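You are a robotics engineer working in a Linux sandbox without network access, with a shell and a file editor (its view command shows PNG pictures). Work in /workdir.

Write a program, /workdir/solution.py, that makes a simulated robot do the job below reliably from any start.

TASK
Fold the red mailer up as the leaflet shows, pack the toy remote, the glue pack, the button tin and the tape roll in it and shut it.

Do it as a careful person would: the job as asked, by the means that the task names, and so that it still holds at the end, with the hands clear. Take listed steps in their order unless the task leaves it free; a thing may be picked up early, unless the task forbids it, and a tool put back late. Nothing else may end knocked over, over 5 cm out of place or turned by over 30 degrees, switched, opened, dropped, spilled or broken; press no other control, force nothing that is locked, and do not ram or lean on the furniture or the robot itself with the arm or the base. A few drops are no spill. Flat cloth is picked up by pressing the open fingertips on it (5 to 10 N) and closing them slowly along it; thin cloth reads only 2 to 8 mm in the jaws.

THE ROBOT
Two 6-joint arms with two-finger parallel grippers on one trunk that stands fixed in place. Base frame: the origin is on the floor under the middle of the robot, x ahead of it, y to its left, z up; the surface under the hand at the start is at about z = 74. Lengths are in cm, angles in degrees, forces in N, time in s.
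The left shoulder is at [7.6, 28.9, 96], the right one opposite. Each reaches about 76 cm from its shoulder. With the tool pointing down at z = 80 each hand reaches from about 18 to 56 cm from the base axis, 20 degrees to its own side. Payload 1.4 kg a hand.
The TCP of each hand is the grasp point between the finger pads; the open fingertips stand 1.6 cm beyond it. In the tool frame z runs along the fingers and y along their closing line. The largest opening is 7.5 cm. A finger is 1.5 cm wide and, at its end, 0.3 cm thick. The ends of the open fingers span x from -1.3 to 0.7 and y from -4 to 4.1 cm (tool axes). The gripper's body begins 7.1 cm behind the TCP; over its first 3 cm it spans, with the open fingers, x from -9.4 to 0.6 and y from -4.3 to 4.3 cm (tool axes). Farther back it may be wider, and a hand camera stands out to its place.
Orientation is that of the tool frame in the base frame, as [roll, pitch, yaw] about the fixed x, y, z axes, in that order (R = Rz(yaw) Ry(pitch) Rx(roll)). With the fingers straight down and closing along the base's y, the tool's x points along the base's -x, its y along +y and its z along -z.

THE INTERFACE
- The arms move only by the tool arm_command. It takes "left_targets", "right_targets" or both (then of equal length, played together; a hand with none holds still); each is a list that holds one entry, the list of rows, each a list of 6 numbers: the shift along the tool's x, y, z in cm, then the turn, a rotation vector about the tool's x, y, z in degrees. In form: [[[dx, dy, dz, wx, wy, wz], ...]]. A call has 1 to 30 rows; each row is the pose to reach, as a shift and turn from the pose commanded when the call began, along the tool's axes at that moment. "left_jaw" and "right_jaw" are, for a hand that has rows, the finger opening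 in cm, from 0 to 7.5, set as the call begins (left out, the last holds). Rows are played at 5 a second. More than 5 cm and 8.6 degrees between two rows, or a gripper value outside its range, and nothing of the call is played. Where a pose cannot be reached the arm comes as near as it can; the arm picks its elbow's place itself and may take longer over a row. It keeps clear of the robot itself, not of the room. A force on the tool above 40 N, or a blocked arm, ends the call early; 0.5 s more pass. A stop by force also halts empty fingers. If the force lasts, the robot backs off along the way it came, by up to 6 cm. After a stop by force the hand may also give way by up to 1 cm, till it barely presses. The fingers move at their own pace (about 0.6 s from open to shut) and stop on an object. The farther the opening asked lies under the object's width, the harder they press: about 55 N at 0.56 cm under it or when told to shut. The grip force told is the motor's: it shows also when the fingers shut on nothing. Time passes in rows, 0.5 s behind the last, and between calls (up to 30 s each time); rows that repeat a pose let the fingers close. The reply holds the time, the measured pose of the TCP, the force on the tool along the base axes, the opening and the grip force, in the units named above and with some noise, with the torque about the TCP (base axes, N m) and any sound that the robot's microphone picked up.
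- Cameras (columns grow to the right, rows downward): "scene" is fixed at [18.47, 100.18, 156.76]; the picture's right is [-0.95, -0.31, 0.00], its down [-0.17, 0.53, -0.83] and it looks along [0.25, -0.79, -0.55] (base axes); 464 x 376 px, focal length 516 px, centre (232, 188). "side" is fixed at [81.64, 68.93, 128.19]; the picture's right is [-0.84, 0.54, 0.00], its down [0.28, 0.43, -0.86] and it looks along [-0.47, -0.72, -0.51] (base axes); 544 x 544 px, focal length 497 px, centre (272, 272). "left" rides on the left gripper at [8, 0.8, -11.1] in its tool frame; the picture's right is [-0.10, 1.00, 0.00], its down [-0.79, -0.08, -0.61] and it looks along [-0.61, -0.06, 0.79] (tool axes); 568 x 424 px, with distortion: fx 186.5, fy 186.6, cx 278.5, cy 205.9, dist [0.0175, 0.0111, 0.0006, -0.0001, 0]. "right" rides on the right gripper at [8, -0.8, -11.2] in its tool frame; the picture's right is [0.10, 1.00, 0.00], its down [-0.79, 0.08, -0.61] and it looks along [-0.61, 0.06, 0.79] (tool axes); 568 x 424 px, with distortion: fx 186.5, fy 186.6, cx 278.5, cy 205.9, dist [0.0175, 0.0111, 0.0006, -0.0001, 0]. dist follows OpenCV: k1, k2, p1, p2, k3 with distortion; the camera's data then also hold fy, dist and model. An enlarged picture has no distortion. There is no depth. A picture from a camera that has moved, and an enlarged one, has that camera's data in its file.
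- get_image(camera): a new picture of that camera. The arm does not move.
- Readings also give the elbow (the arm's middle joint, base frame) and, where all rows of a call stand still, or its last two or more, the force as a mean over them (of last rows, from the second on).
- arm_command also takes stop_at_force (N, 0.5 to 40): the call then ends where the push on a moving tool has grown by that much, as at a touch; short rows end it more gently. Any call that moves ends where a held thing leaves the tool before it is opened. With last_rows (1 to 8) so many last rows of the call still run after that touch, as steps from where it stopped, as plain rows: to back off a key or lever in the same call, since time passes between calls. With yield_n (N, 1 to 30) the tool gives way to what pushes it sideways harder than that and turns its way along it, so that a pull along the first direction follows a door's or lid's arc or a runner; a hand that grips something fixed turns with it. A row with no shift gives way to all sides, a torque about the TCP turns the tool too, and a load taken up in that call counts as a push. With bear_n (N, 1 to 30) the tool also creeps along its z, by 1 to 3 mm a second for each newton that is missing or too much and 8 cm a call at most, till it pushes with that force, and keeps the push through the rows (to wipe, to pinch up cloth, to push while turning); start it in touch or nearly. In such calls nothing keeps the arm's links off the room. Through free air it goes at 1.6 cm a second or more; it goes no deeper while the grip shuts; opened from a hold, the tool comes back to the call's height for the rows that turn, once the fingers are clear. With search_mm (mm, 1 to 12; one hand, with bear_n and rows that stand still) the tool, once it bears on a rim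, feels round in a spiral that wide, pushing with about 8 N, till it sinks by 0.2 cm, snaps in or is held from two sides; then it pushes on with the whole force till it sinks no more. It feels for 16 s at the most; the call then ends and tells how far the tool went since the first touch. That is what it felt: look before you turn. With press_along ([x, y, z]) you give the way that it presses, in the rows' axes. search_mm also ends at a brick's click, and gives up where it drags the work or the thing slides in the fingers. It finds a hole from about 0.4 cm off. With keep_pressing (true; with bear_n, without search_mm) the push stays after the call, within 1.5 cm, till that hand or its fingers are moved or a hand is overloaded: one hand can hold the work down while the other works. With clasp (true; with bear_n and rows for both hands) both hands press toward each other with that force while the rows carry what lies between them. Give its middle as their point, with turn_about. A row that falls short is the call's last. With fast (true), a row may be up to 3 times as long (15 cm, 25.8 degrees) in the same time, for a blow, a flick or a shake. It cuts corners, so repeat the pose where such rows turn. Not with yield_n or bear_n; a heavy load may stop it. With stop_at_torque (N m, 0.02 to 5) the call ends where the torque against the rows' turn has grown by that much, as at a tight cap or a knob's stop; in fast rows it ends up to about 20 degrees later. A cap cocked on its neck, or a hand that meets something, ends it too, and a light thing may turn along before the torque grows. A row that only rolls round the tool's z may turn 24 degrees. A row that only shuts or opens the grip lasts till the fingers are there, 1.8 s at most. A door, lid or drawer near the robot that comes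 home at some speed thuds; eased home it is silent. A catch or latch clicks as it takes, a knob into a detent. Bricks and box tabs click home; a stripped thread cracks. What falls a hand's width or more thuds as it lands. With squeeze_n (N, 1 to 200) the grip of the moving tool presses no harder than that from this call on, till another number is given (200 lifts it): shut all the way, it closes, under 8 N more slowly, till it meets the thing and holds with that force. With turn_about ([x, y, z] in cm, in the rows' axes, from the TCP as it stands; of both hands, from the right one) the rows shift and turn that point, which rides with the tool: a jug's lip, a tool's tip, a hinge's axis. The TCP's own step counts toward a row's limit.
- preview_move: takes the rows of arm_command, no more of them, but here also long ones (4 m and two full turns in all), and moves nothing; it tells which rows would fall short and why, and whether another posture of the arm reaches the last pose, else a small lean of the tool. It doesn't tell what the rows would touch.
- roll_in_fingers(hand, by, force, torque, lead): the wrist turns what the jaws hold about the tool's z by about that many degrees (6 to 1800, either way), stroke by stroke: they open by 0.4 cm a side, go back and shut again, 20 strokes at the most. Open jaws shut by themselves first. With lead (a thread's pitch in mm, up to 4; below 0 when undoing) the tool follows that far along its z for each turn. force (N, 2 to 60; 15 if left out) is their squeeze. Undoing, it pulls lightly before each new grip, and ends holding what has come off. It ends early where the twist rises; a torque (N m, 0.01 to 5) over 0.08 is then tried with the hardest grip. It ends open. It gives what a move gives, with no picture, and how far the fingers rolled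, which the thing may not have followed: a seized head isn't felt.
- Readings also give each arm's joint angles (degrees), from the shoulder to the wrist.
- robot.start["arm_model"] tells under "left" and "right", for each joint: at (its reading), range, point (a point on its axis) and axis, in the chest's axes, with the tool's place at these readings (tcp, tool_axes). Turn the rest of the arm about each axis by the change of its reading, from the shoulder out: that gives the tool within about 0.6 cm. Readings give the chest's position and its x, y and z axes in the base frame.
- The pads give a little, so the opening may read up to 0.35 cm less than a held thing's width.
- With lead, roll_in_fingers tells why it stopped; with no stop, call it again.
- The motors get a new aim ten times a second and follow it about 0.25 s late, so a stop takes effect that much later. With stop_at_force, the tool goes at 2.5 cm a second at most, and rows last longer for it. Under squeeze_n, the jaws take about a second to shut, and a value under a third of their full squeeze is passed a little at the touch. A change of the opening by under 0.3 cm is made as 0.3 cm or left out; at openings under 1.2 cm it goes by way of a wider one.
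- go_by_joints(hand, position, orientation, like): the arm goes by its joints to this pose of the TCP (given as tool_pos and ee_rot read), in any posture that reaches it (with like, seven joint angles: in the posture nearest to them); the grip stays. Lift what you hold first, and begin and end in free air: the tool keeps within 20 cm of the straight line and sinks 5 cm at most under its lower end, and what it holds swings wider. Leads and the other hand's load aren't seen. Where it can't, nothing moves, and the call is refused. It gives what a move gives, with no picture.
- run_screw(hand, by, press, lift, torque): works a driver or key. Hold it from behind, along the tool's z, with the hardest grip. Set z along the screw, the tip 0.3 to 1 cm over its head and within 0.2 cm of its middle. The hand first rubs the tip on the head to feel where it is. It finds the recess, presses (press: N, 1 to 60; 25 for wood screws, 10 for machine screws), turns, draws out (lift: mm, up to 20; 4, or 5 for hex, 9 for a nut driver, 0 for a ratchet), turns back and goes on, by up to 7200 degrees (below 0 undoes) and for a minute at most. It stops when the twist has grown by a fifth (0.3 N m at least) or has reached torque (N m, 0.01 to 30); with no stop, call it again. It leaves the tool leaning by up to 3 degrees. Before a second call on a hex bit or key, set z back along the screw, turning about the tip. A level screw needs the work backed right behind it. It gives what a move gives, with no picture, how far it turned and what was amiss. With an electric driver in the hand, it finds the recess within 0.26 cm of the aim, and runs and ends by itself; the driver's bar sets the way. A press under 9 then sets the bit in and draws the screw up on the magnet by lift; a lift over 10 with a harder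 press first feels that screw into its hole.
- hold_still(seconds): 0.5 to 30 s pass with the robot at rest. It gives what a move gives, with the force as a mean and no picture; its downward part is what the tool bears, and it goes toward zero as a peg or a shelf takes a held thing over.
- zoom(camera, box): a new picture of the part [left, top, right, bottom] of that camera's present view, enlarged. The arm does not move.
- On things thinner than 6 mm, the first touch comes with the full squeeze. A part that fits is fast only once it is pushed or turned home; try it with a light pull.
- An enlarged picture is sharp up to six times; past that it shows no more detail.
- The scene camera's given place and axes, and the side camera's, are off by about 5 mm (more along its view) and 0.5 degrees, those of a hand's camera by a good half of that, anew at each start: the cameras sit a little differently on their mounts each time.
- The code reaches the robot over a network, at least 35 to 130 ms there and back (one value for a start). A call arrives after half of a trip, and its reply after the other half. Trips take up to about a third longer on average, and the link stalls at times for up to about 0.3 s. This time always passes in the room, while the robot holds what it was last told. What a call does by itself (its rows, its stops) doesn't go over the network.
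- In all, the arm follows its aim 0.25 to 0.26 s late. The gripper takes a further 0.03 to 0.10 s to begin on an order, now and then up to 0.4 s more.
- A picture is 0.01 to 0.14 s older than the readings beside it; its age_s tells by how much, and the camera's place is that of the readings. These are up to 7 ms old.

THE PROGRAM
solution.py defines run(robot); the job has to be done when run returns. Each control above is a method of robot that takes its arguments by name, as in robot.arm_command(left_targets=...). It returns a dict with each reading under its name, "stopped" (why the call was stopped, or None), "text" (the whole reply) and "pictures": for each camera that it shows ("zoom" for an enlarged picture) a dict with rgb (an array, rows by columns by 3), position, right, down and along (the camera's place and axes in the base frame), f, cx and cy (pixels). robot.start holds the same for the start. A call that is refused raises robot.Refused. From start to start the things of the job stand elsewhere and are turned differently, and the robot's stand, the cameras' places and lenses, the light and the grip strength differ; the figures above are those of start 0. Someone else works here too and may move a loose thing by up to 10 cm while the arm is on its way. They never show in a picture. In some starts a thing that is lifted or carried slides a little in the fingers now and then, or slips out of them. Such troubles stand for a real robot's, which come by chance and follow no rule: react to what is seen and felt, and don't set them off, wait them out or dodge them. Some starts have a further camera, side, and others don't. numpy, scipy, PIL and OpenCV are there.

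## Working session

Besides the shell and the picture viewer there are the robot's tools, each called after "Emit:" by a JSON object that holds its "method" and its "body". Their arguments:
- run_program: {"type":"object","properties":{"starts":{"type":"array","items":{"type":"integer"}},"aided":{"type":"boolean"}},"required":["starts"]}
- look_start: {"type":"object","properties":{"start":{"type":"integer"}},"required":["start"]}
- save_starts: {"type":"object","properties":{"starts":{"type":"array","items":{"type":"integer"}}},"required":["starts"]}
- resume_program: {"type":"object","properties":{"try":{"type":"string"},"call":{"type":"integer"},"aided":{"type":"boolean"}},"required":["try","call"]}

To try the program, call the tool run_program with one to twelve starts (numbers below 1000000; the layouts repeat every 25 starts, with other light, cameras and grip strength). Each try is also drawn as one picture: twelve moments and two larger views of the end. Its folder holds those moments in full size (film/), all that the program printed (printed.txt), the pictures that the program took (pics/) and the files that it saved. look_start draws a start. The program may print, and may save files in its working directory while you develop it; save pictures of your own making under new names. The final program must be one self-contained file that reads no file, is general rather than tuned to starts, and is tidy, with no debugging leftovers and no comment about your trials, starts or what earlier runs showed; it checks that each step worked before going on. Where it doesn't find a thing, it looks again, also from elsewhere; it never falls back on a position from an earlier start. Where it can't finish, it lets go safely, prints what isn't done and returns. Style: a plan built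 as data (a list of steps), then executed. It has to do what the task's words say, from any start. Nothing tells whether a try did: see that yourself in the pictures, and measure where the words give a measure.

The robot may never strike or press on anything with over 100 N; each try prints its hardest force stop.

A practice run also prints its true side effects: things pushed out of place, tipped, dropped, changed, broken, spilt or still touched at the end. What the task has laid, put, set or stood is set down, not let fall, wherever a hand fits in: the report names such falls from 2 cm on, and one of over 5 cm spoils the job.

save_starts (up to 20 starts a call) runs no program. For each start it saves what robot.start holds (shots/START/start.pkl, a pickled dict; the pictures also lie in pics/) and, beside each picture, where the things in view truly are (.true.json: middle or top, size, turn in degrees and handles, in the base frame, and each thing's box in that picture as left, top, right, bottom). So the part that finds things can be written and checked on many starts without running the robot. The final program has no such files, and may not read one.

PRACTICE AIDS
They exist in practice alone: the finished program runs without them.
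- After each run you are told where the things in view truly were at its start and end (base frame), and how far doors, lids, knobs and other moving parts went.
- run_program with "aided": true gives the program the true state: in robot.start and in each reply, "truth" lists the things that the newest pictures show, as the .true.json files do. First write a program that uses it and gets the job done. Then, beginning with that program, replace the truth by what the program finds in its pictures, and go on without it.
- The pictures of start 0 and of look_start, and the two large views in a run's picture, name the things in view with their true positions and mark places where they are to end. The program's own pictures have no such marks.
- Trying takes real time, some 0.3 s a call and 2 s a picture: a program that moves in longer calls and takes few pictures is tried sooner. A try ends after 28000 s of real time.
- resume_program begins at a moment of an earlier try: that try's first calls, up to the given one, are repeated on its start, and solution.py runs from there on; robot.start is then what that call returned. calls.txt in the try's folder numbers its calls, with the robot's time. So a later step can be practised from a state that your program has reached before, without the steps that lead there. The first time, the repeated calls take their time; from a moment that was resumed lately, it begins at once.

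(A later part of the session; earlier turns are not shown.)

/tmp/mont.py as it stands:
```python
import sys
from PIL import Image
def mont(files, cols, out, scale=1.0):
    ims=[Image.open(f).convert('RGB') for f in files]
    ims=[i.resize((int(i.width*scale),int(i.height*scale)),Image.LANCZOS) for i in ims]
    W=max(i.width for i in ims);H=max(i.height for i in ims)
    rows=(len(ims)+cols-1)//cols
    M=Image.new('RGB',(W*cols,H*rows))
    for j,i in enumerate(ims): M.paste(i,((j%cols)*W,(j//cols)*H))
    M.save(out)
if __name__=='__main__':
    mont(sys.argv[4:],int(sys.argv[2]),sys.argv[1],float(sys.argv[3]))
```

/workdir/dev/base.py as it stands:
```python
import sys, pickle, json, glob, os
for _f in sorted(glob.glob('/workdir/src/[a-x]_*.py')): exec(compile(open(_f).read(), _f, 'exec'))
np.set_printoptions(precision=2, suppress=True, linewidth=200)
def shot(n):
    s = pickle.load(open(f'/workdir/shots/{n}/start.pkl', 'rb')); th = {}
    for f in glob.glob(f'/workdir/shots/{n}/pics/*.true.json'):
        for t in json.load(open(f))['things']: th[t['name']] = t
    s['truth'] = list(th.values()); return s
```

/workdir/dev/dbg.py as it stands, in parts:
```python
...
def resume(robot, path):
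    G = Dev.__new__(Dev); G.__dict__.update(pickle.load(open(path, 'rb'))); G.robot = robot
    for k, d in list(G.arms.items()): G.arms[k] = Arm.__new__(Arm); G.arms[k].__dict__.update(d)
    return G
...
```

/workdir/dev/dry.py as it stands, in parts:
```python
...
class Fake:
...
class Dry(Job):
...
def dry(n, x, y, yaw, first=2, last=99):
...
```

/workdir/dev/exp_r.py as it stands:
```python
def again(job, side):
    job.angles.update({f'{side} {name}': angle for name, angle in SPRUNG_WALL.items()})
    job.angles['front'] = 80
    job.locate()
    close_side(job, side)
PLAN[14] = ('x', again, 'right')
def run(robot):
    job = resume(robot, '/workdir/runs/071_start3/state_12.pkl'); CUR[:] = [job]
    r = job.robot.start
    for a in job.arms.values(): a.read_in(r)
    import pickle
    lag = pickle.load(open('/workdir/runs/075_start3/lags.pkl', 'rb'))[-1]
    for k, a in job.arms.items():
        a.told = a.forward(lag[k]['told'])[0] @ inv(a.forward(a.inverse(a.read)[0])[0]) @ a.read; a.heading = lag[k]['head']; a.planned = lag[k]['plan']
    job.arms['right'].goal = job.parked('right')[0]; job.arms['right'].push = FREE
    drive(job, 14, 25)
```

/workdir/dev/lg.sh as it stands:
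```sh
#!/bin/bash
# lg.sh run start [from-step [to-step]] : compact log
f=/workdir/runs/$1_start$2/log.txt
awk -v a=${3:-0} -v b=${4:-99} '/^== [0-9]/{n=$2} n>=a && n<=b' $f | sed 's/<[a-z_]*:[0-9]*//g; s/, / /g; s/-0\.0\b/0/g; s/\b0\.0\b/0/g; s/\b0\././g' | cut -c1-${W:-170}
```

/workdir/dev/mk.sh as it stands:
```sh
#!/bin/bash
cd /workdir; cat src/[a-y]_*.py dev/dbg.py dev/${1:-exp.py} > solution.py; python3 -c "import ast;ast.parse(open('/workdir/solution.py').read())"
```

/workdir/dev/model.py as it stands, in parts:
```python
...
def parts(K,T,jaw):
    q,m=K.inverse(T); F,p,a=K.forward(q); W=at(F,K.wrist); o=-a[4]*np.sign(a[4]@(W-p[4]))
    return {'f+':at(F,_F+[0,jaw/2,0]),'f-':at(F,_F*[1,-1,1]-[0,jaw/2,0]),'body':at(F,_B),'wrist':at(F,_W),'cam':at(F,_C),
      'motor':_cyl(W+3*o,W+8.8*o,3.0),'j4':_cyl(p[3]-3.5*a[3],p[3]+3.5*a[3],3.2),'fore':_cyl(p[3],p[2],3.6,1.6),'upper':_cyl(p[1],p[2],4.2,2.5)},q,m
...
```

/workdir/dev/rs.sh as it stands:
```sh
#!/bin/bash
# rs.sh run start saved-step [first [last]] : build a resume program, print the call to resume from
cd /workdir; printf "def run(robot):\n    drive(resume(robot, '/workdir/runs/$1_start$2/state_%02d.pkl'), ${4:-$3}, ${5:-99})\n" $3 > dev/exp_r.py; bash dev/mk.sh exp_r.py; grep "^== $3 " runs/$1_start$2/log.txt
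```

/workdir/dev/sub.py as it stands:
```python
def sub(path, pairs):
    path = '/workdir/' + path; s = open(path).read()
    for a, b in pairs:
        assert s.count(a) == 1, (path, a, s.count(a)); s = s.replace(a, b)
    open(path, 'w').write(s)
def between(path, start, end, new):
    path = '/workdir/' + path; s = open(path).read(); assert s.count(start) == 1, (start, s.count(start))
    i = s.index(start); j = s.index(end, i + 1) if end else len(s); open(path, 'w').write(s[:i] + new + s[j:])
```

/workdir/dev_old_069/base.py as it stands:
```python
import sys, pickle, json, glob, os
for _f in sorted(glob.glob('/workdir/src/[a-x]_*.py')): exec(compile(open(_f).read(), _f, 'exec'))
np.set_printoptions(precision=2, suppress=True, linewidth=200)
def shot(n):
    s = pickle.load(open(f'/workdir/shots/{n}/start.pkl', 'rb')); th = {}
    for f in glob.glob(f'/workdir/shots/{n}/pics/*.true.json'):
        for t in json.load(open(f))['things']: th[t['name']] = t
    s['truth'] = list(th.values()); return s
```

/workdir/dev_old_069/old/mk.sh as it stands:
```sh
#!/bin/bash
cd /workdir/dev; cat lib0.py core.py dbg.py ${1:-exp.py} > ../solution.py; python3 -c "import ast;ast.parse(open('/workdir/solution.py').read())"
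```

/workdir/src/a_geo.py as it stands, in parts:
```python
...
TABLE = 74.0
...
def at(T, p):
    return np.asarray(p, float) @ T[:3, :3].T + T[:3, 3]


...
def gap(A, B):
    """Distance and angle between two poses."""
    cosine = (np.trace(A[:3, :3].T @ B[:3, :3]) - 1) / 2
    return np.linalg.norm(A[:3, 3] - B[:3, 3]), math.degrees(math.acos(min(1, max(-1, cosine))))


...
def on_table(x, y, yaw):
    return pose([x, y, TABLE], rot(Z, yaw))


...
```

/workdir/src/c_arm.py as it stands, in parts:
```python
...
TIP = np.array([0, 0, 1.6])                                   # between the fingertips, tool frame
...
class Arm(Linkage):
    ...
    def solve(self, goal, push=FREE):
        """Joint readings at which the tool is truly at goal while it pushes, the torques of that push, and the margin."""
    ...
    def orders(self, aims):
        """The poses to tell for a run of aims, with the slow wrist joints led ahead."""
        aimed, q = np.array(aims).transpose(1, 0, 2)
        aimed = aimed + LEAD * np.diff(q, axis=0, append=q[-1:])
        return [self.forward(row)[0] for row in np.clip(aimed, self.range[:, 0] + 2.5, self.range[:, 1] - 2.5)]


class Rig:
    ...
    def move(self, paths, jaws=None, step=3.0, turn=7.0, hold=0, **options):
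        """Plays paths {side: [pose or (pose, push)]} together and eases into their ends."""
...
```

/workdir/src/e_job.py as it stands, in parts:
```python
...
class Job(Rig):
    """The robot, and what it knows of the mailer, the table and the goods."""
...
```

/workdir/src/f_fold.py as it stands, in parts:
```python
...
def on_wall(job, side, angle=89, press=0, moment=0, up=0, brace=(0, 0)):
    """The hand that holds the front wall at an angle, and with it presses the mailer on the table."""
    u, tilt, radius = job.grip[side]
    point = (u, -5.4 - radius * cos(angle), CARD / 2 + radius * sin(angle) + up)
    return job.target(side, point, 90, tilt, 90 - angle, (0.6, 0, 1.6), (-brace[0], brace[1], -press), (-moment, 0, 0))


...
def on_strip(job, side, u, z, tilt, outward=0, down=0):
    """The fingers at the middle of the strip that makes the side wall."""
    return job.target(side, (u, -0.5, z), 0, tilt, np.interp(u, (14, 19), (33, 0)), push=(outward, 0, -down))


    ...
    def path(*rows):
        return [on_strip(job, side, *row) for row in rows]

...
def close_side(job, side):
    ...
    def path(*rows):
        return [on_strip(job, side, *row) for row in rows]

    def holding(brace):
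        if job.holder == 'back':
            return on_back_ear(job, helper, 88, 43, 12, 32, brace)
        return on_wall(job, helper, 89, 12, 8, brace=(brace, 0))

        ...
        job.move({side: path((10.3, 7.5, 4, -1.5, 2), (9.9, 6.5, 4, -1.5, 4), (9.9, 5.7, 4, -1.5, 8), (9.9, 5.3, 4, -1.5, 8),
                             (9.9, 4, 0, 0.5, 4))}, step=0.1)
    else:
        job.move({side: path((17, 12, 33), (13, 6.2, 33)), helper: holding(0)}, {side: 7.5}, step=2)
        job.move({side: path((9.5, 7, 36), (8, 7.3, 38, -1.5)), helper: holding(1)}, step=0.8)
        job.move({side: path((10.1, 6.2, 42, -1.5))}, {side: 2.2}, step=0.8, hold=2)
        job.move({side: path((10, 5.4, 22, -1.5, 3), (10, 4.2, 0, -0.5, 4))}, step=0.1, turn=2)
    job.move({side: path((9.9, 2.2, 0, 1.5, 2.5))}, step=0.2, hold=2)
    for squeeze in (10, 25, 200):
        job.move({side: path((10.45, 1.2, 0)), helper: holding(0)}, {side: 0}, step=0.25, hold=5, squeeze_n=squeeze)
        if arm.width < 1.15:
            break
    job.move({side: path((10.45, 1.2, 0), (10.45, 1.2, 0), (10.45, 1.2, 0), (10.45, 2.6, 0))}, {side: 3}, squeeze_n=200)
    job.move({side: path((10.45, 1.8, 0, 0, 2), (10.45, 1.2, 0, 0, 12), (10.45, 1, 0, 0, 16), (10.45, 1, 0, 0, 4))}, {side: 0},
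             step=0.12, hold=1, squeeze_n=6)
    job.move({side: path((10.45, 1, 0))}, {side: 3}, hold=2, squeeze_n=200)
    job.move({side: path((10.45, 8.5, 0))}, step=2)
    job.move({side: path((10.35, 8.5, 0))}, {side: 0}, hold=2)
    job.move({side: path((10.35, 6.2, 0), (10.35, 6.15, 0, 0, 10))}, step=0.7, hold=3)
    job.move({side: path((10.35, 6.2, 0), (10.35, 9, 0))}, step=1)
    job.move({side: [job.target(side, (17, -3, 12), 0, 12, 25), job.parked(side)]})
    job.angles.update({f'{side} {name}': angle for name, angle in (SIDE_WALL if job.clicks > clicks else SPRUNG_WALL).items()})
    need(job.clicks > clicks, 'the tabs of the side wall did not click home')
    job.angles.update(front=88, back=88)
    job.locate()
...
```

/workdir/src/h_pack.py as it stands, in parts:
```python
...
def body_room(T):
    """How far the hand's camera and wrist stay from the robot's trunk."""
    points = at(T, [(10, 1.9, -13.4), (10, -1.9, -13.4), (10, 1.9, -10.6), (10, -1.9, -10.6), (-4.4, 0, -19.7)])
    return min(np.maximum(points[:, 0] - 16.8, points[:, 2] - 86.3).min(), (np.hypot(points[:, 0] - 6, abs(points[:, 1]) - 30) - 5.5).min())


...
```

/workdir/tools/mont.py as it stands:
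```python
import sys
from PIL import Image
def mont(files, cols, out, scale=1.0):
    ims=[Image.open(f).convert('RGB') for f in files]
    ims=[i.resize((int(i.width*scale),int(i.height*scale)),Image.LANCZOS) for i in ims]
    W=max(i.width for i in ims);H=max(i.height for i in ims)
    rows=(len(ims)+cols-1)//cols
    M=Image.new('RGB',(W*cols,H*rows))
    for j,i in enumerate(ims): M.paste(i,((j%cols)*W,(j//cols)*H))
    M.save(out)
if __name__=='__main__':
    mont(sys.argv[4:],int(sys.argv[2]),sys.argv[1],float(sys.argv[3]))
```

```bash
cd /workdir; cat dev/dry.py; cat dev/grid.py | head -30; cat base.py | head -30
```

```text
"""dry.py layout x y yaw [first last]: plays the plan on a fake robot, reports reach and clearance trouble"""
exec(open('/workdir/dev/base.py').read()); exec(open('/workdir/dev/model.py').read())
for _f in glob.glob('/workdir/src/y_*.py'): exec(open(_f).read())
exec(open('/workdir/dev/dbg.py').read()); os.makedirs('/tmp/dry', exist_ok=True); os.chdir('/tmp/dry')
FULL = os.environ.get('FULL'); WORST = {}
def note(kind, value, more=''):
    key = (kind, STEP[0], sys._getframe(1).f_locals.get('who', ''))
    if value < WORST.get(key, (99,))[0]: WORST[key] = (value, more)
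STEP = [0]
class Fake:
    class Refused(Exception): pass
    def __init__(s, n):
        s.start = shot(n); s.K = {k: Linkage(s.start, k) for k in SIDES}
        s.T = {k: read_pose(s.start, k) for k in s.K}; s.jaw = {k: 7.5 for k in s.K}; s.held = 0.25
    def reply(s):
        r = dict(stopped=None, text='t: 0 click', t=0, pictures={}, truth=[])
        for k in s.K:
            q = s.K[k].inverse(s.T[k])[0]
            if s.job: a = s.job.arms[k]; q = a.planned
            F = s.K[k].forward(q)[0]; r[k + '_tool_pos'] = F[:3, 3]; r[k + '_ee_rot'] = Rotation.from_matrix(F[:3, :3]).as_euler('xyz', degrees=True)
            r[k + '_joint angles'] = np.insert(q, 2, 0); r[k + '_gripper_width'] = s.jaw[k] or s.held
        return r
    def arm_command(s, **kw):
        who = caller().replace('arm_command:1<', '')
        s.held = {12: 4.0, 10: 5.8 if PLAN[STEP[0]][1] is pack else 0.9, 200: 0.25}.get(kw.get('squeeze_n'), s.held); T0 = dict(s.T); N = max(len(kw[k + '_targets'][0]) for k in s.K if k + '_targets' in kw)
        for i in range(N):
            for k in s.K:
                if k + '_targets' in kw: s.T[k] = T0[k] @ nudge(kw[k + '_targets'][0][i]); s.jaw[k] = kw.get(k + '_jaw', s.jaw[k])
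            if i % 3 == 0 or i == N - 1:
                S = {k: parts(s.K[k], s.T[k], s.jaw[k])[0] for k in s.K}; LK = ('motor', 'j4', 'fore', 'upper')
                if FULL:
                    C = {k: [np.vstack([P[::1 if l else 3] for n, P in S[k].items() if (n in LK) == l]) for l in (False, True)] for k in S}
                    for l1 in (0, 1):
                        tree = cKDTree(C['left'][l1])
                        for l2 in (0, 1):
                            d = tree.query(C['right'][l2], distance_upper_bound=6)[0].min() - (0, 0.7, 1.7)[l1 + l2]
                            if d < 2.5: note('ARMS', d, ('hands', 'hand-link', 'links')[l1 + l2])
                for k in S:
                    P = np.vstack([S[k][n] for n in S[k] if n not in ('upper', 'fore')])
                    d = min(np.maximum(P[:, 0] - 16.5, P[:, 2] - 85.8).min(), np.maximum(np.hypot(S[k]['cam'][:, 0] - 6, abs(S[k]['cam'][:, 1]) - 30) - 5.5, S[k]['cam'][:, 2] - 100).min())
                    if d < 0.7: note('BODY', d, k)
        return s.reply()
    def hold_still(s, **kw): return s.reply()
class Dry(Job):
    def locate(s, *unknown):
        if STEP[0] == 2 and unknown: s.angles['right front ear'] = 30
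        for k in unknown: s.angles.setdefault(k, 0)
    def find(s, name, side=None):
        x = {t['name']: t for t in s.robot.start['truth']}[name]; return np.array(x['centre']) - Z * GOODS[name][0][2] / 2, x['yaw']
    def row(s, arm, goal, push):
        T = Job.row(s, arm, goal, push); who = caller()
        if arm.margin < 3: note('IK', arm.margin, '%s %s' % (arm.side, arm.planned.round(0)))
        if FULL:
            pp = parts(s.robot.K[arm.side], goal, s.robot.jaw[arm.side])[0]; tip = at(goal, TIP); poses = panel_poses(s.place, s.angles)
            for n, P in pp.items():
                z = P[(P - tip) @ goal[:3, 2] < -3][:, 2]
                if len(z) and z.min() < TABLE + 1: note('TABLE', z.min() - TABLE, arm.side + ' ' + n)
                if n != 'upper' and (FULL == '2' or n[:2] not in ('f+', 'f-') or abs(at(inv(s.place), tip)[2]) > 9 and not push.any()):
                    for pn, d in panel_dist(P, poses).items():
                        if d < 0.8: note('BOX', d, '%s %s %s tip %s' % (arm.side, n, pn, at(inv(s.place), tip).round(1)))
        return T
def dry(n, x, y, yaw, first=2, last=99):
    F = Fake(n); F.job = None; job = F.job = Dry(F); job.place = job.home = on_table(x, y, yaw); job.room = np.ones((160, 280), np.float32) * (GROUND[..., 0] > float(os.environ.get('EDGE', 0))); WORST.clear()
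    if first == 0:
        job.place = on_table(39, 0, -90)
        for l in LOOKOUTS: job.move({k: job.target(k, *l) for k in SIDES}, dict.fromkeys(SIDES, 0))
        job.place = on_table(x, y, yaw)
    job.move({k: job.target(k, (14, -1, 11), 0, 12, 10) for k in SIDES})
    for i, (what, step, *args) in list(enumerate(PLAN))[2:last + 1]:
        STEP[0] = i; step(job, *args)
    return [(k, v) for k, v in WORST.items() if k[1] >= first]
if __name__ == '__main__':
    a = sys.argv[1:]
    for k, v in dry(int(a[0]), *map(float, a[1:4]), *map(int, a[4:])): print(*k, '%.1f' % v[0], v[1])
import sys; sys.argv = sys.argv[:1] + sys.argv[1:]
exec(open('/workdir/dev/dry.py').read().split('if __name__')[0])
from multiprocessing import Pool
def one(p):
    try: r = dry(9, *p)
    except Exception as e: return p, repr(e)
    out = {}
    for (kind, step, who), (v, more) in r:
        if PLAN[step][1] is pack: continue
        if kind == 'IK' and v < 1.5 or kind == 'BODY' and v < 0: key = kind[0] + str(step); out[key] = min(out.get(key, 99), v)
    return p, ' '.join('%s:%.0f' % (k, v) if k[0] == 'I' else '%s:%.1f' % (k, v) for k, v in out.items())
yaw = float(sys.argv[1])
with Pool(2) as P:
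    for p, r in P.imap(one, [(x, y, yaw) for x in map(float, sys.argv[2].split(',')) for y in map(float, sys.argv[3].split(','))]): print(p, r, flush=True)cat: base.py: No such file or directory
```

```bash
cd /workdir; for s in 0 3 7 8; do W=150 bash dev/lg.sh 082 $s 4 4 | grep "stand_front\|IK"; done
```

```text
  [124 stand_front:7] front=137 LFE=-3 RFE=-2 d(-.3 0 0) |r e[-.3 .5 .2] w0.26
  [127 stand_front:9] front=87 RFE=6 d(-.2 -.7 0) |r e[-.5 -.7 .2] w0.26
  [129 stand_front:10] front=82 RFE=6 d(-.2 -.7 0) |r e[.1 -.6 -.3] w2.46
  <132 locate stand_front:12 t=174> (38.8 -5.9 -89) ag .80 front=82 RFE=6 d(-.1 -.2 0) | err
  [134 stand_front:14] front=82 RFE=6 d(-.1 -.2 0) |r e[.1 .1 -.1] w2.46
  [136 stand_front:15] front=84 RFE=6 d(-.1 .1 0) |r e[0 0 -.1] w0.26
  [138 stand_front:16] front=88 RFE=6 d(0 -.1 0) |r e[.2 -.1 -.1] w0.26
  [109 stand_front:7] front=138 LFE=-4 RFE=-3 d(-.1 .4 1) |r e[-.4 .8 .4] w0.26
  [112 stand_front:9] front=85 RFE=4 d(0 .3 0) |r e[-.3 .3 .3] w0.26
  [114 stand_front:10] front=83 RFE=4 d(0 .3 0) |r e[.1 -.3 -.2] w2.48
  <117 locate stand_front:12 t=163> (40.1 -.1 -91) ag .91 front=83 d(0 0 -0) | err front-2
  [119 stand_front:14] front=83 d(0 0 -0) |r e[-.2 .2 0] w2.48
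  [121 stand_front:15] front=85 d(.1 .1 -0) |r e[-.2 .1 0] w0.26
  [123 stand_front:16] front=88 d(.2 .1 -0) |r e[-.1 .2 .1] w0.26
  [78 stand_front:7] front=136 d(-.2 .2 1) |r e[-.2 .5 .1] w0.27
  [81 stand_front:9] front=87 d(.1 -.5 -1) |r e[-.2 -.4 .1] w0.27
  [83 stand_front:10] front=81 d(.1 -.5 -1) |r e[-.1 -.5 -.1] w2.45
  <86 locate stand_front:12 t=134> (40.3 -.1 -88) ag .92 front=81 d(0 0 -0) | err
  [88 stand_front:14] front=81 d(0 0 -0) |r e[-.1 -.1 .1] w2.45
  [90 stand_front:15] front=85 d(0 .1 -0) |r e[-.1 0 0] w0.27
  [92 stand_front:16] front=88 d(0 .1 -0) |r e[.1 .2 0] w0.27
  [109 stand_front:7] front=141 LFE=-8 RFE=-8 d(.4 0 0) |r e[-.1 0 .1] w0.26
  [112 stand_front:9] front=86 RFE=-4 d(.5 -.4 -1) |r e[-.2 -.5 .1] w0.26
  [114 stand_front:10] front=85 RFE=-4 d(.5 -.4 -1) |r e[.1 -.5 -.1] w2.48
  <117 locate stand_front:12 t=164> (37.0 -2.5 -91) ag .90 front=85 RFE=-4 d(.1 0 -0) | err
  [119 stand_front:14] front=85 RFE=-4 d(.1 0 -0) |r e[-.1 0 .1] w2.48
  [121 stand_front:15] front=85 RFE=-4 d(.1 .1 -0) |r e[-.1 0 .1] w0.26
  [123 stand_front:16] front=88 RFE=-4 d(.2 0 -0) |r e[-.1 0 .1] w0.26
```

```bash
cd /workdir; cat dev/model.py | head -40; cat > /tmp/k.py <<'EOF'
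exec(open('/workdir/dev/dry.py').read().split('if __name__')[0])
F = Fake(9); F.job = None; job = F.job = Dry(F)
arm = job.arms['right']
print(arm.range)
for x, y, yaw in ((39, 0, -90), (41, 0, -90), (37.5, -2, -91), (39, -6, -89), (39, 6, -90), (40.3, 0, -87)):
    job.place = on_table(x, y, yaw); out = []
    for tilt in (20, 30, 38, 44, 50, 56, 62):
        job.grip['right'] = (5.5, tilt, 3.2)
        top = max(a for a in range(90, 170) if a == 90 or arm.solve(on_wall(job, 'right', a)[0])[2] > 3)
        T = on_wall(job, 'right', min(top, 148))[0]; pp = parts(F.K['right'], T, 0.3)[0]; tip = at(T, TIP)
        z = min((P[(P - tip) @ T[:3, 2] < -3][:, 2].min() - TABLE, n) for n, P in pp.items() if ((P - tip) @ T[:3, 2] < -3).any())
        out.append('%d:%d(%.1f %s)' % (tilt, top, *z))
    job.grip['right'] = (5.5, 44, 3.2)
    print(x, y, yaw, *out, arm.solve(on_wall(job, 'right', 146)[0])[0].round(0))
EOF
python3 /tmp/k.py
```

```text
# dev only: clearance model and viewer
from scipy.spatial import cKDTree
from PIL import Image
def _box(x0,x1,y0,y1,z0,z1,s=0.8):
    g=[np.linspace(a,b,max(2,int(abs(b-a)/s)+1)) for a,b in ((x0,x1),(y0,y1),(z0,z1))]
    P=np.stack(np.meshgrid(*g,indexing='ij'),-1); m=np.ones(P.shape[:3],bool); m[1:-1,1:-1,1:-1]=False; return P[m]
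def _cyl(a,b,r,s=1.2):
    a,b=np.array(a,float),np.array(b,float); d=unit(b-a); e=unit(np.cross(d,[.3,.5,.81])); f=np.cross(d,e)
    t=np.linspace(0,1,max(2,int(np.linalg.norm(b-a)/s)+1)); an=np.linspace(0,2*np.pi,max(6,int(6.28*r/s)),endpoint=False)
    ring=np.outer(np.cos(an),e)+np.outer(np.sin(an),f)
    return np.vstack([(a+np.outer(t,b-a))[:,None]+r*ring[None]][0].reshape(-1,3).tolist()+[*(a+r*.5*ring),*(b+r*.5*ring),a,b])
_F=[]
for t in np.arange(0,7.31,0.3):
    xl=np.interp(t,[0,0.4,3.7,5.2,6.1,7.3],[-0.7,-1.1,-4.0,-6.2,-9.3,-9.3]); xr=np.interp(t,[0,7.3],[0.6,1.0]); th=np.interp(t,[0,2,3,5,6,7.3],[0.27,0.55,0.8,1.6,2.2,2.3])
    for x in np.linspace(xl,xr,max(3,int((xr-xl)/0.4)+1)): _F+=[(x,0,1.6-t),(x,th,1.6-t)]
_F=np.array(_F); _B=_box(-9.2,0.8,-4.4,4.4,-5.8,-8.2); _W=np.vstack([_cyl((-4.4,0,-8),(-4.4,0,-19.7),2.9),_box(-9.3,-7,-1.4,1.4,-8,-10.8)])
_C=np.vstack([_box(7.3,10,-1.9,1.9,-10.6,-13.4),_cyl((-1.5,0,-12.8),(7.5,0,-12),0.5)])
def parts(K,T,jaw):
    q,m=K.inverse(T); F,p,a=K.forward(q); W=at(F,K.wrist); o=-a[4]*np.sign(a[4]@(W-p[4]))
    return {'f+':at(F,_F+[0,jaw/2,0]),'f-':at(F,_F*[1,-1,1]-[0,jaw/2,0]),'body':at(F,_B),'wrist':at(F,_W),'cam':at(F,_C),
      'motor':_cyl(W+3*o,W+8.8*o,3.0),'j4':_cyl(p[3]-3.5*a[3],p[3]+3.5*a[3],3.2),'fore':_cyl(p[3],p[2],3.6,1.6),'upper':_cyl(p[1],p[2],4.2,2.5)},q,m
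def panel_dist(P,poses):
    out={}
    for n,T in poses.items():
        q=at(inv(T),P); o=PANELS[n][3]; lo,hi=o.min(0),o.max(0)
        near=(np.abs(q[:,2]-.15)<3)&(q[:,0]>lo[0]-3)&(q[:,0]<hi[0]+3)&(q[:,1]>lo[1]-3)&(q[:,1]<hi[1]+3)
        if not near.any(): continue
        q=q[near]; h=cv2.convexHull(o.astype(np.float32))[:,0].astype(float); e=np.roll(h,-1,0)-h; nn=np.stack([e[:,1],-e[:,0]],1)/np.linalg.norm(e,axis=1)[:,None]
        d=np.maximum(0,((q[:,None,:2]-h[None])*nn[None]).sum(-1).max(1)); out[n]=float(np.hypot(d,np.maximum(0,np.abs(q[:,2]-.15)-.15)).min())
    return out
def clear(KS,hands,M,ang,lim=1.0):
    S={k:parts(KS[k],*v) for k,v in hands.items()}; poses=panel_poses(M,ang); msg=[]
    for k,(pp,q,m) in S.items():
        if m<4: msg.append('%s LIMIT %.0f %s'%(k[0],m,q.round(0)))
        for n,P in pp.items():
            if n in('upper','elbow'): continue
            if n[0]!='f' or n=='fore':
                if P[:,2].min()<TABLE+1.2: msg.append('%s.%s/table %.1f'%(k[0],n,P[:,2].min()-TABLE))
            for pn,d in panel_dist(P,poses).items():
                if d<lim: msg.append('%s.%s/%s %.1f'%(k[0],n,pn.replace('right ','R').replace('left ','L'),d))
[[-148.  173.]
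 [ -88.  118.]
 [   2.  175.]
 [ -88.   88.]
 [   2.  178.]
 [-118.  118.]]
39 0 -90 20:129(4.2 f-) 30:134(3.6 f-) 38:138(2.8 body) 44:142(1.8 body) 50:145(0.8 cam) 56:149(-0.3 cam) 62:154(-1.1 cam) [ 19.  79.  46.  94.  31. -69.]
41 0 -90 20:125(4.5 f-) 30:131(3.8 f-) 38:135(3.3 body) 44:138(2.4 cam) 50:142(1.0 cam) 56:146(-0.2 cam) 62:150(-1.1 cam) [ 19.  90.  24. 106.  32. -70.]
37.5 -2 -91 20:132(3.9 f-) 30:137(3.4 f-) 38:141(2.3 body) 44:144(1.5 body) 50:148(0.6 body) 56:151(-0.3 cam) 62:155(-1.1 cam) [ 17.  72.  61.  87.  32. -71.]
39 -6 -89 20:130(4.1 f-) 30:133(3.7 f-) 38:136(3.2 body) 44:138(2.4 cam) 50:140(1.2 cam) 56:142(0.0 cam) 62:144(-1.0 cam) [ 12.  78.  49. 100.  37. -80.]
39 6 -90 20:126(4.4 f-) 30:133(3.7 f-) 38:139(2.7 body) 44:144(1.5 body) 50:149(0.6 body) 56:155(-0.3 cam) 62:163(-1.1 cam) [ 26.  84.  34.  91.  27. -58.]
40.3 0 -87 20:125(4.5 f-) 30:129(4.0 f-) 38:133(3.5 f-) 44:136(2.6 cam) 50:139(1.2 cam) 56:142(0.0 cam) 62:146(-1.1 cam) [ 19.  90.  24. 109.  33. -74.]
```

```bash
cd /workdir; python3 - <<'EOF'
exec(open('/workdir/dev/sub.py').read())
s = open('src/f_fold.py').read()
a, b = s.index("    for squeeze in (10, 25, 200):\n        job.move({side: path((10.45, 1.2, 0))"), s.index("    job.move({side: path((10.45, 8.5, 0))}, step=2)")
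s = s[:a] + '''    for _ in range(4):
        for squeeze in (2, 7, 11, 16, 24, 200):
            job.move({side: path((10.45, 2, 0)), helper: holding(0)}, {side: 0}, step=0.25, hold=8 if squeeze < 8 else 3, squeeze_n=squeeze)
            if arm.width < 1.03:
                break
        if squeeze > 2:
            job.move({side: path((10.45, 1.8, 0, 0, min(1.6 * squeeze, 20)), (10.45, 1, 0, 0, min(2.2 * squeeze, 26)), (10.45, 1.4, 0, 0, 4))}, step=0.15)
        job.move({side: path((10.45, 1.4, 0))}, {side: 3}, hold=2, squeeze_n=200)
        if squeeze == 2 or job.clicks > clicks:
            break
''' + s[b:]
open('src/f_fold.py', 'w').write(s)
EOF
bash dev/rs.sh 082 7 14 14 17
```

```text
== 14 roll the right side wall in call 257 t 323
```

Emit:
{"method": "resume_program", "body": {"try": "082_start7", "call": 257, "aided": true}}

```text
start 7: the program ran to its end; ended at 360 s after 24 calls; force stops 0; side effects: mailer left back ear is still touched; mailer right side is still touched; mailer right inner is still touched; mailer left dust is still touched; picture: runs/083_start7/film.png
truly, at the start (base frame, cm): red mailer middle [47.3, -1.6, 74.1], turned -81.0 degrees; toy remote middle [59.5, 33.4, 75.7], turned 171.0 degrees; red mailer inside top [47.7, -1.5, 74.3], turned -81.0 degrees; glue pack middle [56.5, -43.6, 75.8], turned 65.0 degrees; button tin middle [67.0, -46.8, 75.8], turned 73.0 degrees; tape roll middle [72.2, 30.9, 75.7], turned -101.0 degrees; red mailer right front ear middle [41.3, -15.6, 74.1], turned to -0.0 degrees (shut 90.0, open 0.0); red mailer right outer wall middle [49.5, -15.1, 74.1], turned to -0.0 degrees (shut 90.0, open 0.0); red mailer right wall top middle [50.0, -18.3, 74.1], turned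 to 0.0 degrees (shut 90.0, open 0.0); red mailer front wall middle [39.1, -2.9, 74.1], turned to -0.0 degrees (shut 90.0, open 0.0); red mailer right inner wall middle [50.5, -21.5, 74.1], turned to 0.0 degrees (shut 90.0, open 0.0); red mailer right back ear middle [57.4, -13.0, 74.1], turned to 0.0 degrees (shut 90.0, open 0.0); red mailer back wall middle [55.5, -0.3, 74.1], turned to -0.0 degrees (shut 90.0, open 0.0); red mailer left front ear middle [37.2, 9.8, 74.1], turned to -0.0 degrees (shut 90.0, open 0.0); red mailer right lid wing middle [65.5, -10.6, 74.1], turned to 0.0 degrees (shut 90.0, open 0.0); red mailer left outer wall middle [45.1, 12.0, 74.1], turned to -0.0 degrees (shut 90.0, open 0.0)
truly, at the end (base frame, cm): red mailer middle [40.1, 1.0, 74.1], turned -87.0 degrees; toy remote middle [59.5, 33.4, 75.7], turned 171.0 degrees; red mailer inside top [40.5, 1.0, 74.3], turned -87.0 degrees; glue pack middle [56.5, -43.6, 75.8], turned 65.0 degrees; button tin middle [67.0, -46.8, 75.8], turned 73.0 degrees; tape roll middle [72.2, 30.9, 75.7], turned -101.0 degrees; red mailer right outer wall middle [40.6, -9.9, 77.1], turned to 89.8 degrees (shut 90.0, open 0.0); red mailer right inner wall middle [40.6, -9.2, 77.2], turned to 100.3 degrees (shut 90.0, open 0.0); red mailer left back ear middle [42.6, 11.7, 76.9], turned to 88.2 degrees (shut 90.0, open 0.0); red mailer right front ear middle [37.2, -9.7, 77.2], turned to 89.5 degrees (shut 90.0, open 0.0); red mailer right wall top middle [40.6, -9.5, 80.0], turned to 80.1 degrees (shut 90.0, open 0.0); red mailer left outer wall middle [39.5, 14.7, 74.6], turned to 9.0 degrees (shut 90.0, open 0.0); red mailer right back ear middle [43.6, -9.4, 76.9], turned to 89.5 degrees (shut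 90.0, open 0.0); red mailer left front ear middle [36.3, 11.5, 77.2], turned to 85.3 degrees (shut 90.0, open 0.0); red mailer left wall top middle [39.4, 17.9, 75.1], turned to 1.1 degrees (shut 90.0, open 0.0); red mailer left lid wing middle [44.8, 13.0, 85.3], turned to -0.3 degrees (shut 90.0, open 0.0)
truly, parts that move: red mailer right front ear turns from 90 (shut) to 0 (open) degrees: -0 at the start, -2.5 to 151.6 on the way, 89.5 at the end; red mailer right outer wall turns from 90 (shut) to 0 (open) degrees: -0 at the start, -0 to 90.5 on the way, 89.8 at the end; red mailer right wall top turns from 90 (shut) to 0 (open) degrees: 0 at the start, 0 to 96.1 on the way, 80.1 at the end; red mailer front wall turns from 90 (shut) to 0 (open) degrees: -0 at the start, -0 to 136.5 on the way, 81.5 at the end; red mailer right inner wall turns from 90 (shut) to 0 (open) degrees: 0 at the start, 0 to 112.5 on the way, 100.3 at the end; red mailer right back ear turns from 90 (shut) to 0 (open) degrees: 0 at the start, 0 to 166.2 on the way, 89.5 at the end; red mailer back wall turns from 90 (shut) to 0 (open) degrees: -0 at the start, -0 to 88.2 on the way, 88.2 at the end; red mailer left front ear turns from 90 (shut) to 0 (open) degrees: -0 at the start, -2.5 to 151.8 on the way, 85.3 at the end
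step 14 roll the right side wall in call 280 Failed('an arm was stopped on its way')
```

```bash
cd /workdir; W=150 bash dev/lg.sh 083 7 14 17 | sed 's/front=82 back=88//; s/LO=9//; s/LBE=9.//'
```

```text
== 14 roll the right side wall in call 257 t 323
  [259 close_side:13]    RBE=90 RO=12 d(0 0 -0) |r e[.2 -.1 .1] w0.00 |l e[.3 .1 .1] w0.20
  [261 close_side:14]    RFE=89 RBE=90 RO=90 RI=4 d(-.1 -.2 -0) |r e[-.5 .1 .1] w0.00 |l e[.2 0 0] w0.20
  [263 close_side:16]    RFE=91 RBE=92 RO=90 RT=12 RI=9 d(-.3 -.3 -1) |r e[.6 -.2 -.1] w2.96
  [266 close_side:17]    RFE=90 RBE=90 RO=90 RT=94 RI=54 d(-.3 -.3 -1) |r e[-.4 -.7 -.5] w3.03
  [268 close_side:24]    RFE=89 RBE=90 RO=89 RT=96 RI=64 d(-.3 -.3 -1) |r e[-.1 -.5 -.3] w3.03
  [270 close_side:27]   RFE=89 RO=89 RT=94 RI=68 d(-.1 -.2 1) |r e[-.6 0 0] w2.41 |l e[.1 -.7 -.5] w0.31
  [272 close_side:27]   RFE=89 RO=89 RT=86 RI=79 d(-.1 -.2 2) |r e[-.5 0 .2] w2.07 |l e[0 -.7 -.6] w0.31
  [274 close_side:27]   RFE=89 RO=89 RT=86 RI=79 d(-.2 -.3 2) |r e[-.5 0 .1] w2.07 |l e[0 -.8 -.6] w0.27
  [276 close_side:27]   RFE=89 RO=89 RT=83 RI=84 d(-.2 -.3 2) |r e[-.4 0 .1] w1.94 |l e[0 -.8 -.6] w0.27
  [278 close_side:27]   RFE=90 RBE=90 RO=90 RT=67 RI=112 d(-.3 -.3 2) |r e[0 0 0] w0.88 |l e[0 -.8 -.6] w0.24
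  !! call 279 close_side:31 right hand out of reach approached as far as the arm can: row 10 (row 10: the arm would meet the robot's body; short by .5
  !! call 279 close_side:31 heard: click click
  [280 close_side:31]   RFE=90 RO=90 RT=80 RI=100 d(-.3 -.3 2) |r e[0 0 0] w0.92
Traceback (most recent call last):
  File "solution.py" line 341 in move
    self.play({side: self.arms[side].orders(aims + aims[-1:] * hold) for side aims in rows.items()} options)
    ~~~~~~~~~^^^^^^^^^^^^^^^^^^^^^^^^^^^^^^^^^^^^^^^^^^^^^^^^^^^^^^^^^^^^^^^^^^^^^^^^^^^^^^^^^^^^^^^^^^^^^^^^^
  File "solution.py" line 379 in play
    raise Failed('an arm was stopped on its way')
<run_path>.Failed: an arm was stopped on its way
```

```bash
cd /workdir; grep "out of reach" runs/08*/log.txt | cut -c1-260; cat > /tmp/k.py <<'EOF'
exec(open('/workdir/dev/dry.py').read().split('if __name__')[0])
job = resume(None, '/workdir/runs/082_start7/state_14.pkl')
arm = job.arms['right']
for row in ((10.45, 2, 0), (10.45, 1.8, 0, 0, 10), (10.45, 1.8, 0, 0, 20), (10.45, 1.4, 0, 0, 23), (10.45, 1, 0, 0, 26)):
    T, p = on_strip(job, 'right', *row); o = arm.orders([Job.row(job, arm, T, p)])[0]
    print(row, body_room(T), body_room(o), gap(T, o), at(o, (10, 0, -13.4)), at(o, (10, 0, -10.6)))
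EOF
python3 /tmp/k.py
```

```text
runs/083_start7/log.txt:  !! call 279 close_side:31 right hand out of reach, approached as far as the arm can: row 10 (row 10: the arm would meet the robot's body; short by 0.5 cm and 1.0 degrees)
(10.45, 2, 0) 6.690002528758054 6.252707198022986 (np.float64(0.9720755393758261), 1.6832146452074777) [ 23.13 -10.35  82.49] [ 24.63 -10.27  80.13]
(10.45, 1.8, 0, 0, 10) 6.690002528758054 3.2952286063011833 (np.float64(6.037864491370848), 10.882847045405583) [ 20.21 -12.21  82.02] [ 21.31 -12.29  79.44]
(10.45, 1.8, 0, 0, 20) 6.690002528758054 0.45515393446063257 (np.float64(11.293393026309996), 21.321259531819784) [ 17.42 -13.96  82.37] [ 18.06 -14.21  79.66]
(10.45, 1.4, 0, 0, 23) 6.690002528758054 -0.06466561956429118 (np.float64(12.278531706762404), 22.68761649660771) [ 16.9  -14.27  81.77] [ 17.49 -14.53  79.04]
(10.45, 1, 0, 0, 26) 6.690002528758054 -0.8679270111170965 (np.float64(13.801664684008443), 25.473775171874575) [ 16.11 -14.79  81.46] [ 16.57 -15.1   78.71]
```

```bash
cd /workdir; grep "locate fold_wing" runs/082_start[08]/log.txt | cut -c1-200; python3 tools/mont.py /tmp/m.png 3 0.9 runs/082_start0/s507* runs/082_start3/s492* runs/082_start8/s491* runs/082_start0/s514* runs/082_start3/s517* runs/082_start8/s498*
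```

```text
runs/082_start0/log.txt:  <503 locate fold_wing:11 t=623> (39.5 -5.5 -91) ag 0.78  d(-0.4 -0.0 -0) | err LW+4
runs/082_start0/log.txt:  <513 locate fold_wing:19 t=646> (40.1 -5.6 -94) ag 0.81 lid=-2 LW=75 d(0.0 -0.1 -0) | err LW-24 lid-2 tuck+6
runs/082_start8/log.txt:  <487 locate fold_wing:11 t=623> (37.8 -2.0 -90) ag 0.86  d(-0.1 0.0 1) | err LW+5
runs/082_start8/log.txt:  <497 locate fold_wing:19 t=647> (38.2 -2.0 -91) ag 0.84 lid=-2 LW=102 d(0.1 -0.1 0) | err LW-54 tuck+4
```

View /tmp/m.png

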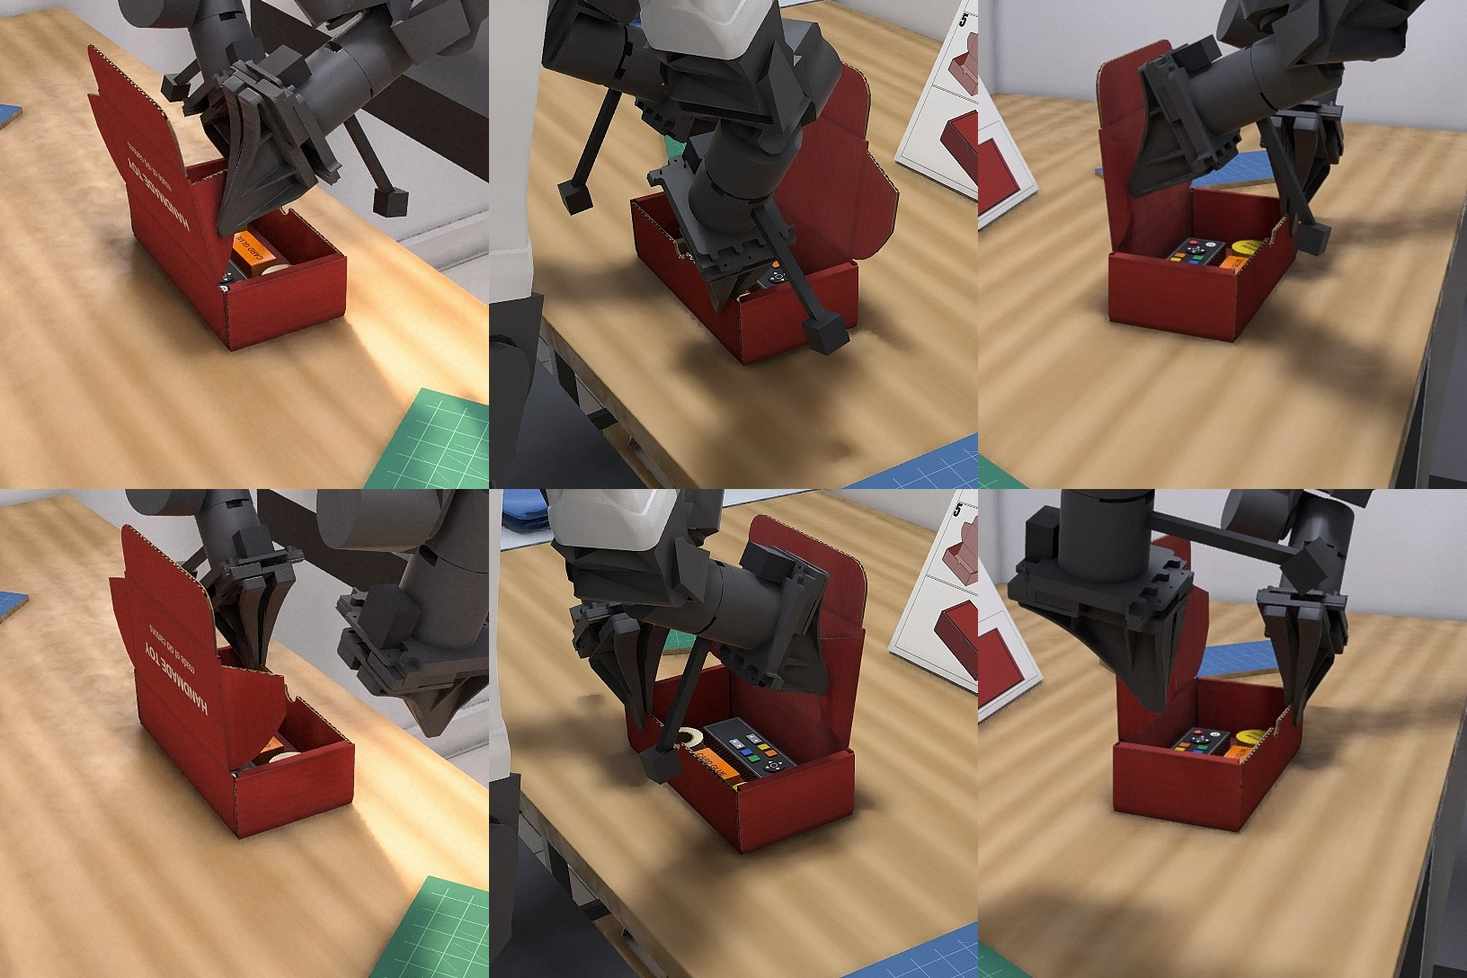

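```bash
cd /workdir/runs/082_start3; python3 ../../tools/mont.py /tmp/m.png 3 0.9 s554* s556* s558* s560* s562* s564*
```

```text
(no output)
```

View /tmp/m.png

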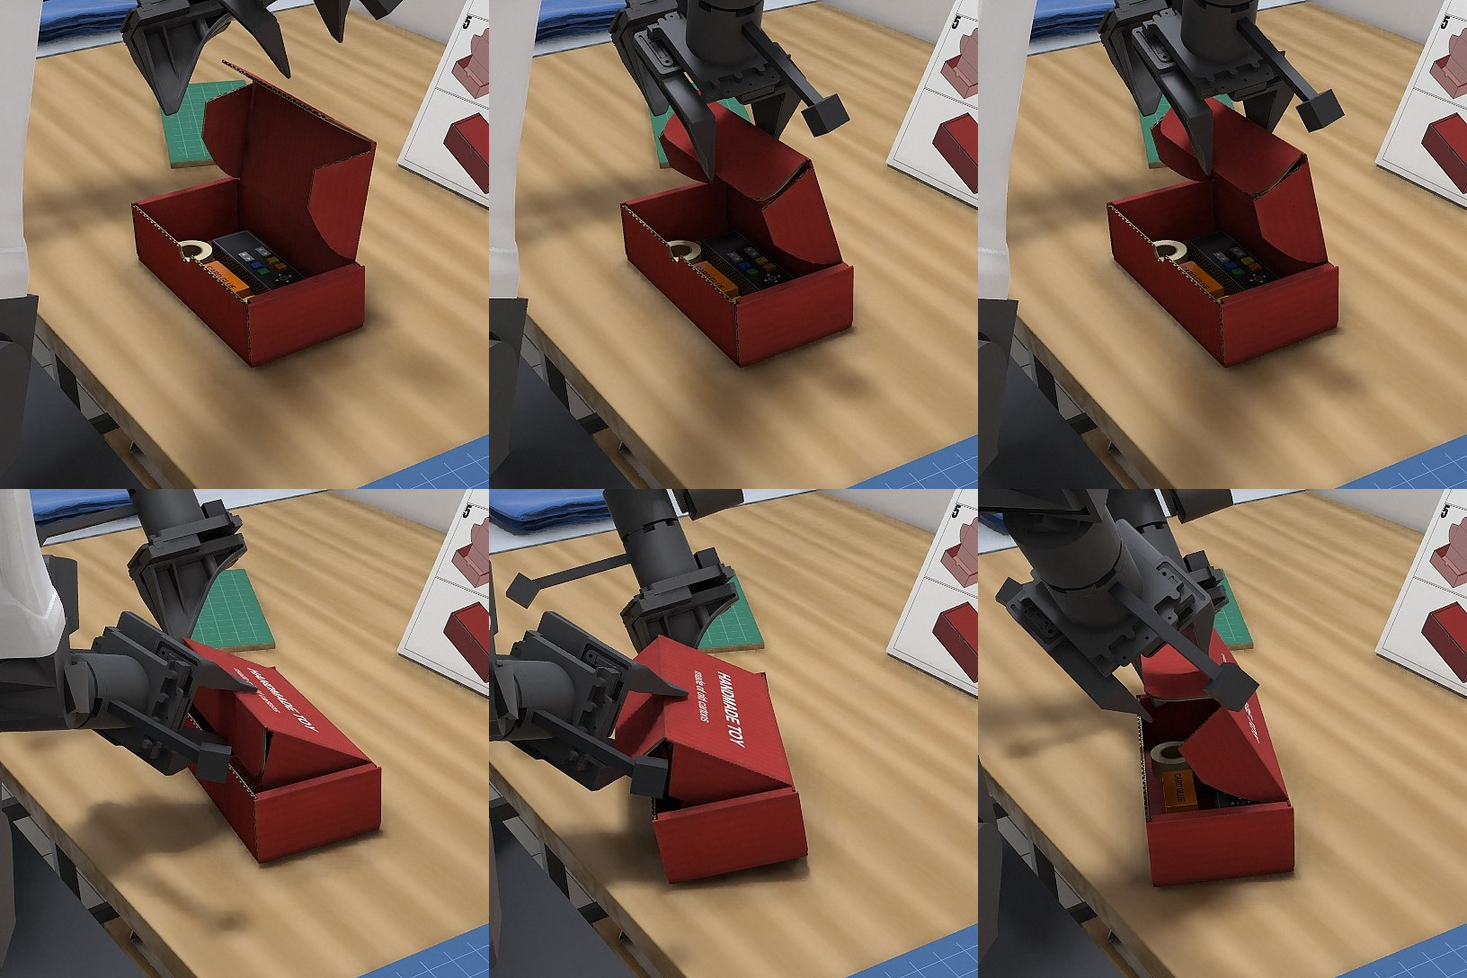

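```bash
cd /workdir; ls runs | tr '\n' ' '; grep -l "cage" runs/*/printed.txt runs/*/solution.py 2>/dev/null | tr '\n' ' '
```

```text
003_start1 004_start1 005_start1 006_start9 007_start9 008_start9 009_start9 010_start9 011_start9 012_start9 013_start9 014_start9 015_start9 016_start9 017_start9 018_start9 019_start9 020_start9 021_start9 022_start9 023_start9 024_start9 025_start9 026_start9 027_start9 028_start9 029_start9 030_start9 031_start9 032_start9 033_start16 033_start3 033_start9 034_start9 035_start9 036_start9 037_start9 038_start9 039_start9 040_start9 041_start3 041_start9 042_start9 043_start9 044_start9 045_start9 046_start9 047_start9 048_start9 049_start9 050_start9 051_start9 052_start9 053_start9 054_start9 055_start9 056_start9 057_start9 058_start9 059_start9 060_start9 061_start9 062_start9 063_start9 064_start9 065_start9 066_start9 067_start9 068_start9 069_start9 070_start0 070_start3 070_start9 071_start0 071_start3 071_start7 071_start8 072_start3 073_start3 074_start3 075_start3 076_start3 077_start3 078_start3 079_start3 080_start3 081_start3 082_start0 082_start3 082_start7 082_start8 083_start7 runs/064_start9/printed.txt runs/065_start9/printed.txt runs/066_start9/printed.txt runs/067_start9/printed.txt runs/068_start9/printed.txt runs/069_start9/printed.txt runs/064_start9/solution.py runs/065_start9/solution.py runs/066_start9/solution.py runs/067_start9/solution.py runs/068_start9/solution.py runs/069_start9/solution.py runs/070_start0/solution.py runs/070_start3/solution.py runs/070_start9/solution.py runs/071_start0/solution.py runs/071_start3/solution.py runs/071_start7/solution.py runs/071_start8/solution.py runs/072_start3/solution.py runs/073_start3/solution.py runs/074_start3/solution.py runs/075_start3/solution.py runs/076_start3/solution.py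 runs/077_start3/solution.py runs/078_start3/solution.py runs/079_start3/solution.py runs/080_start3/solution.py runs/081_start3/solution.py runs/082_start0/solution.py runs/082_start3/solution.py runs/082_start7/solution.py runs/082_start8/solution.py runs/083_start7/solution.py 
```

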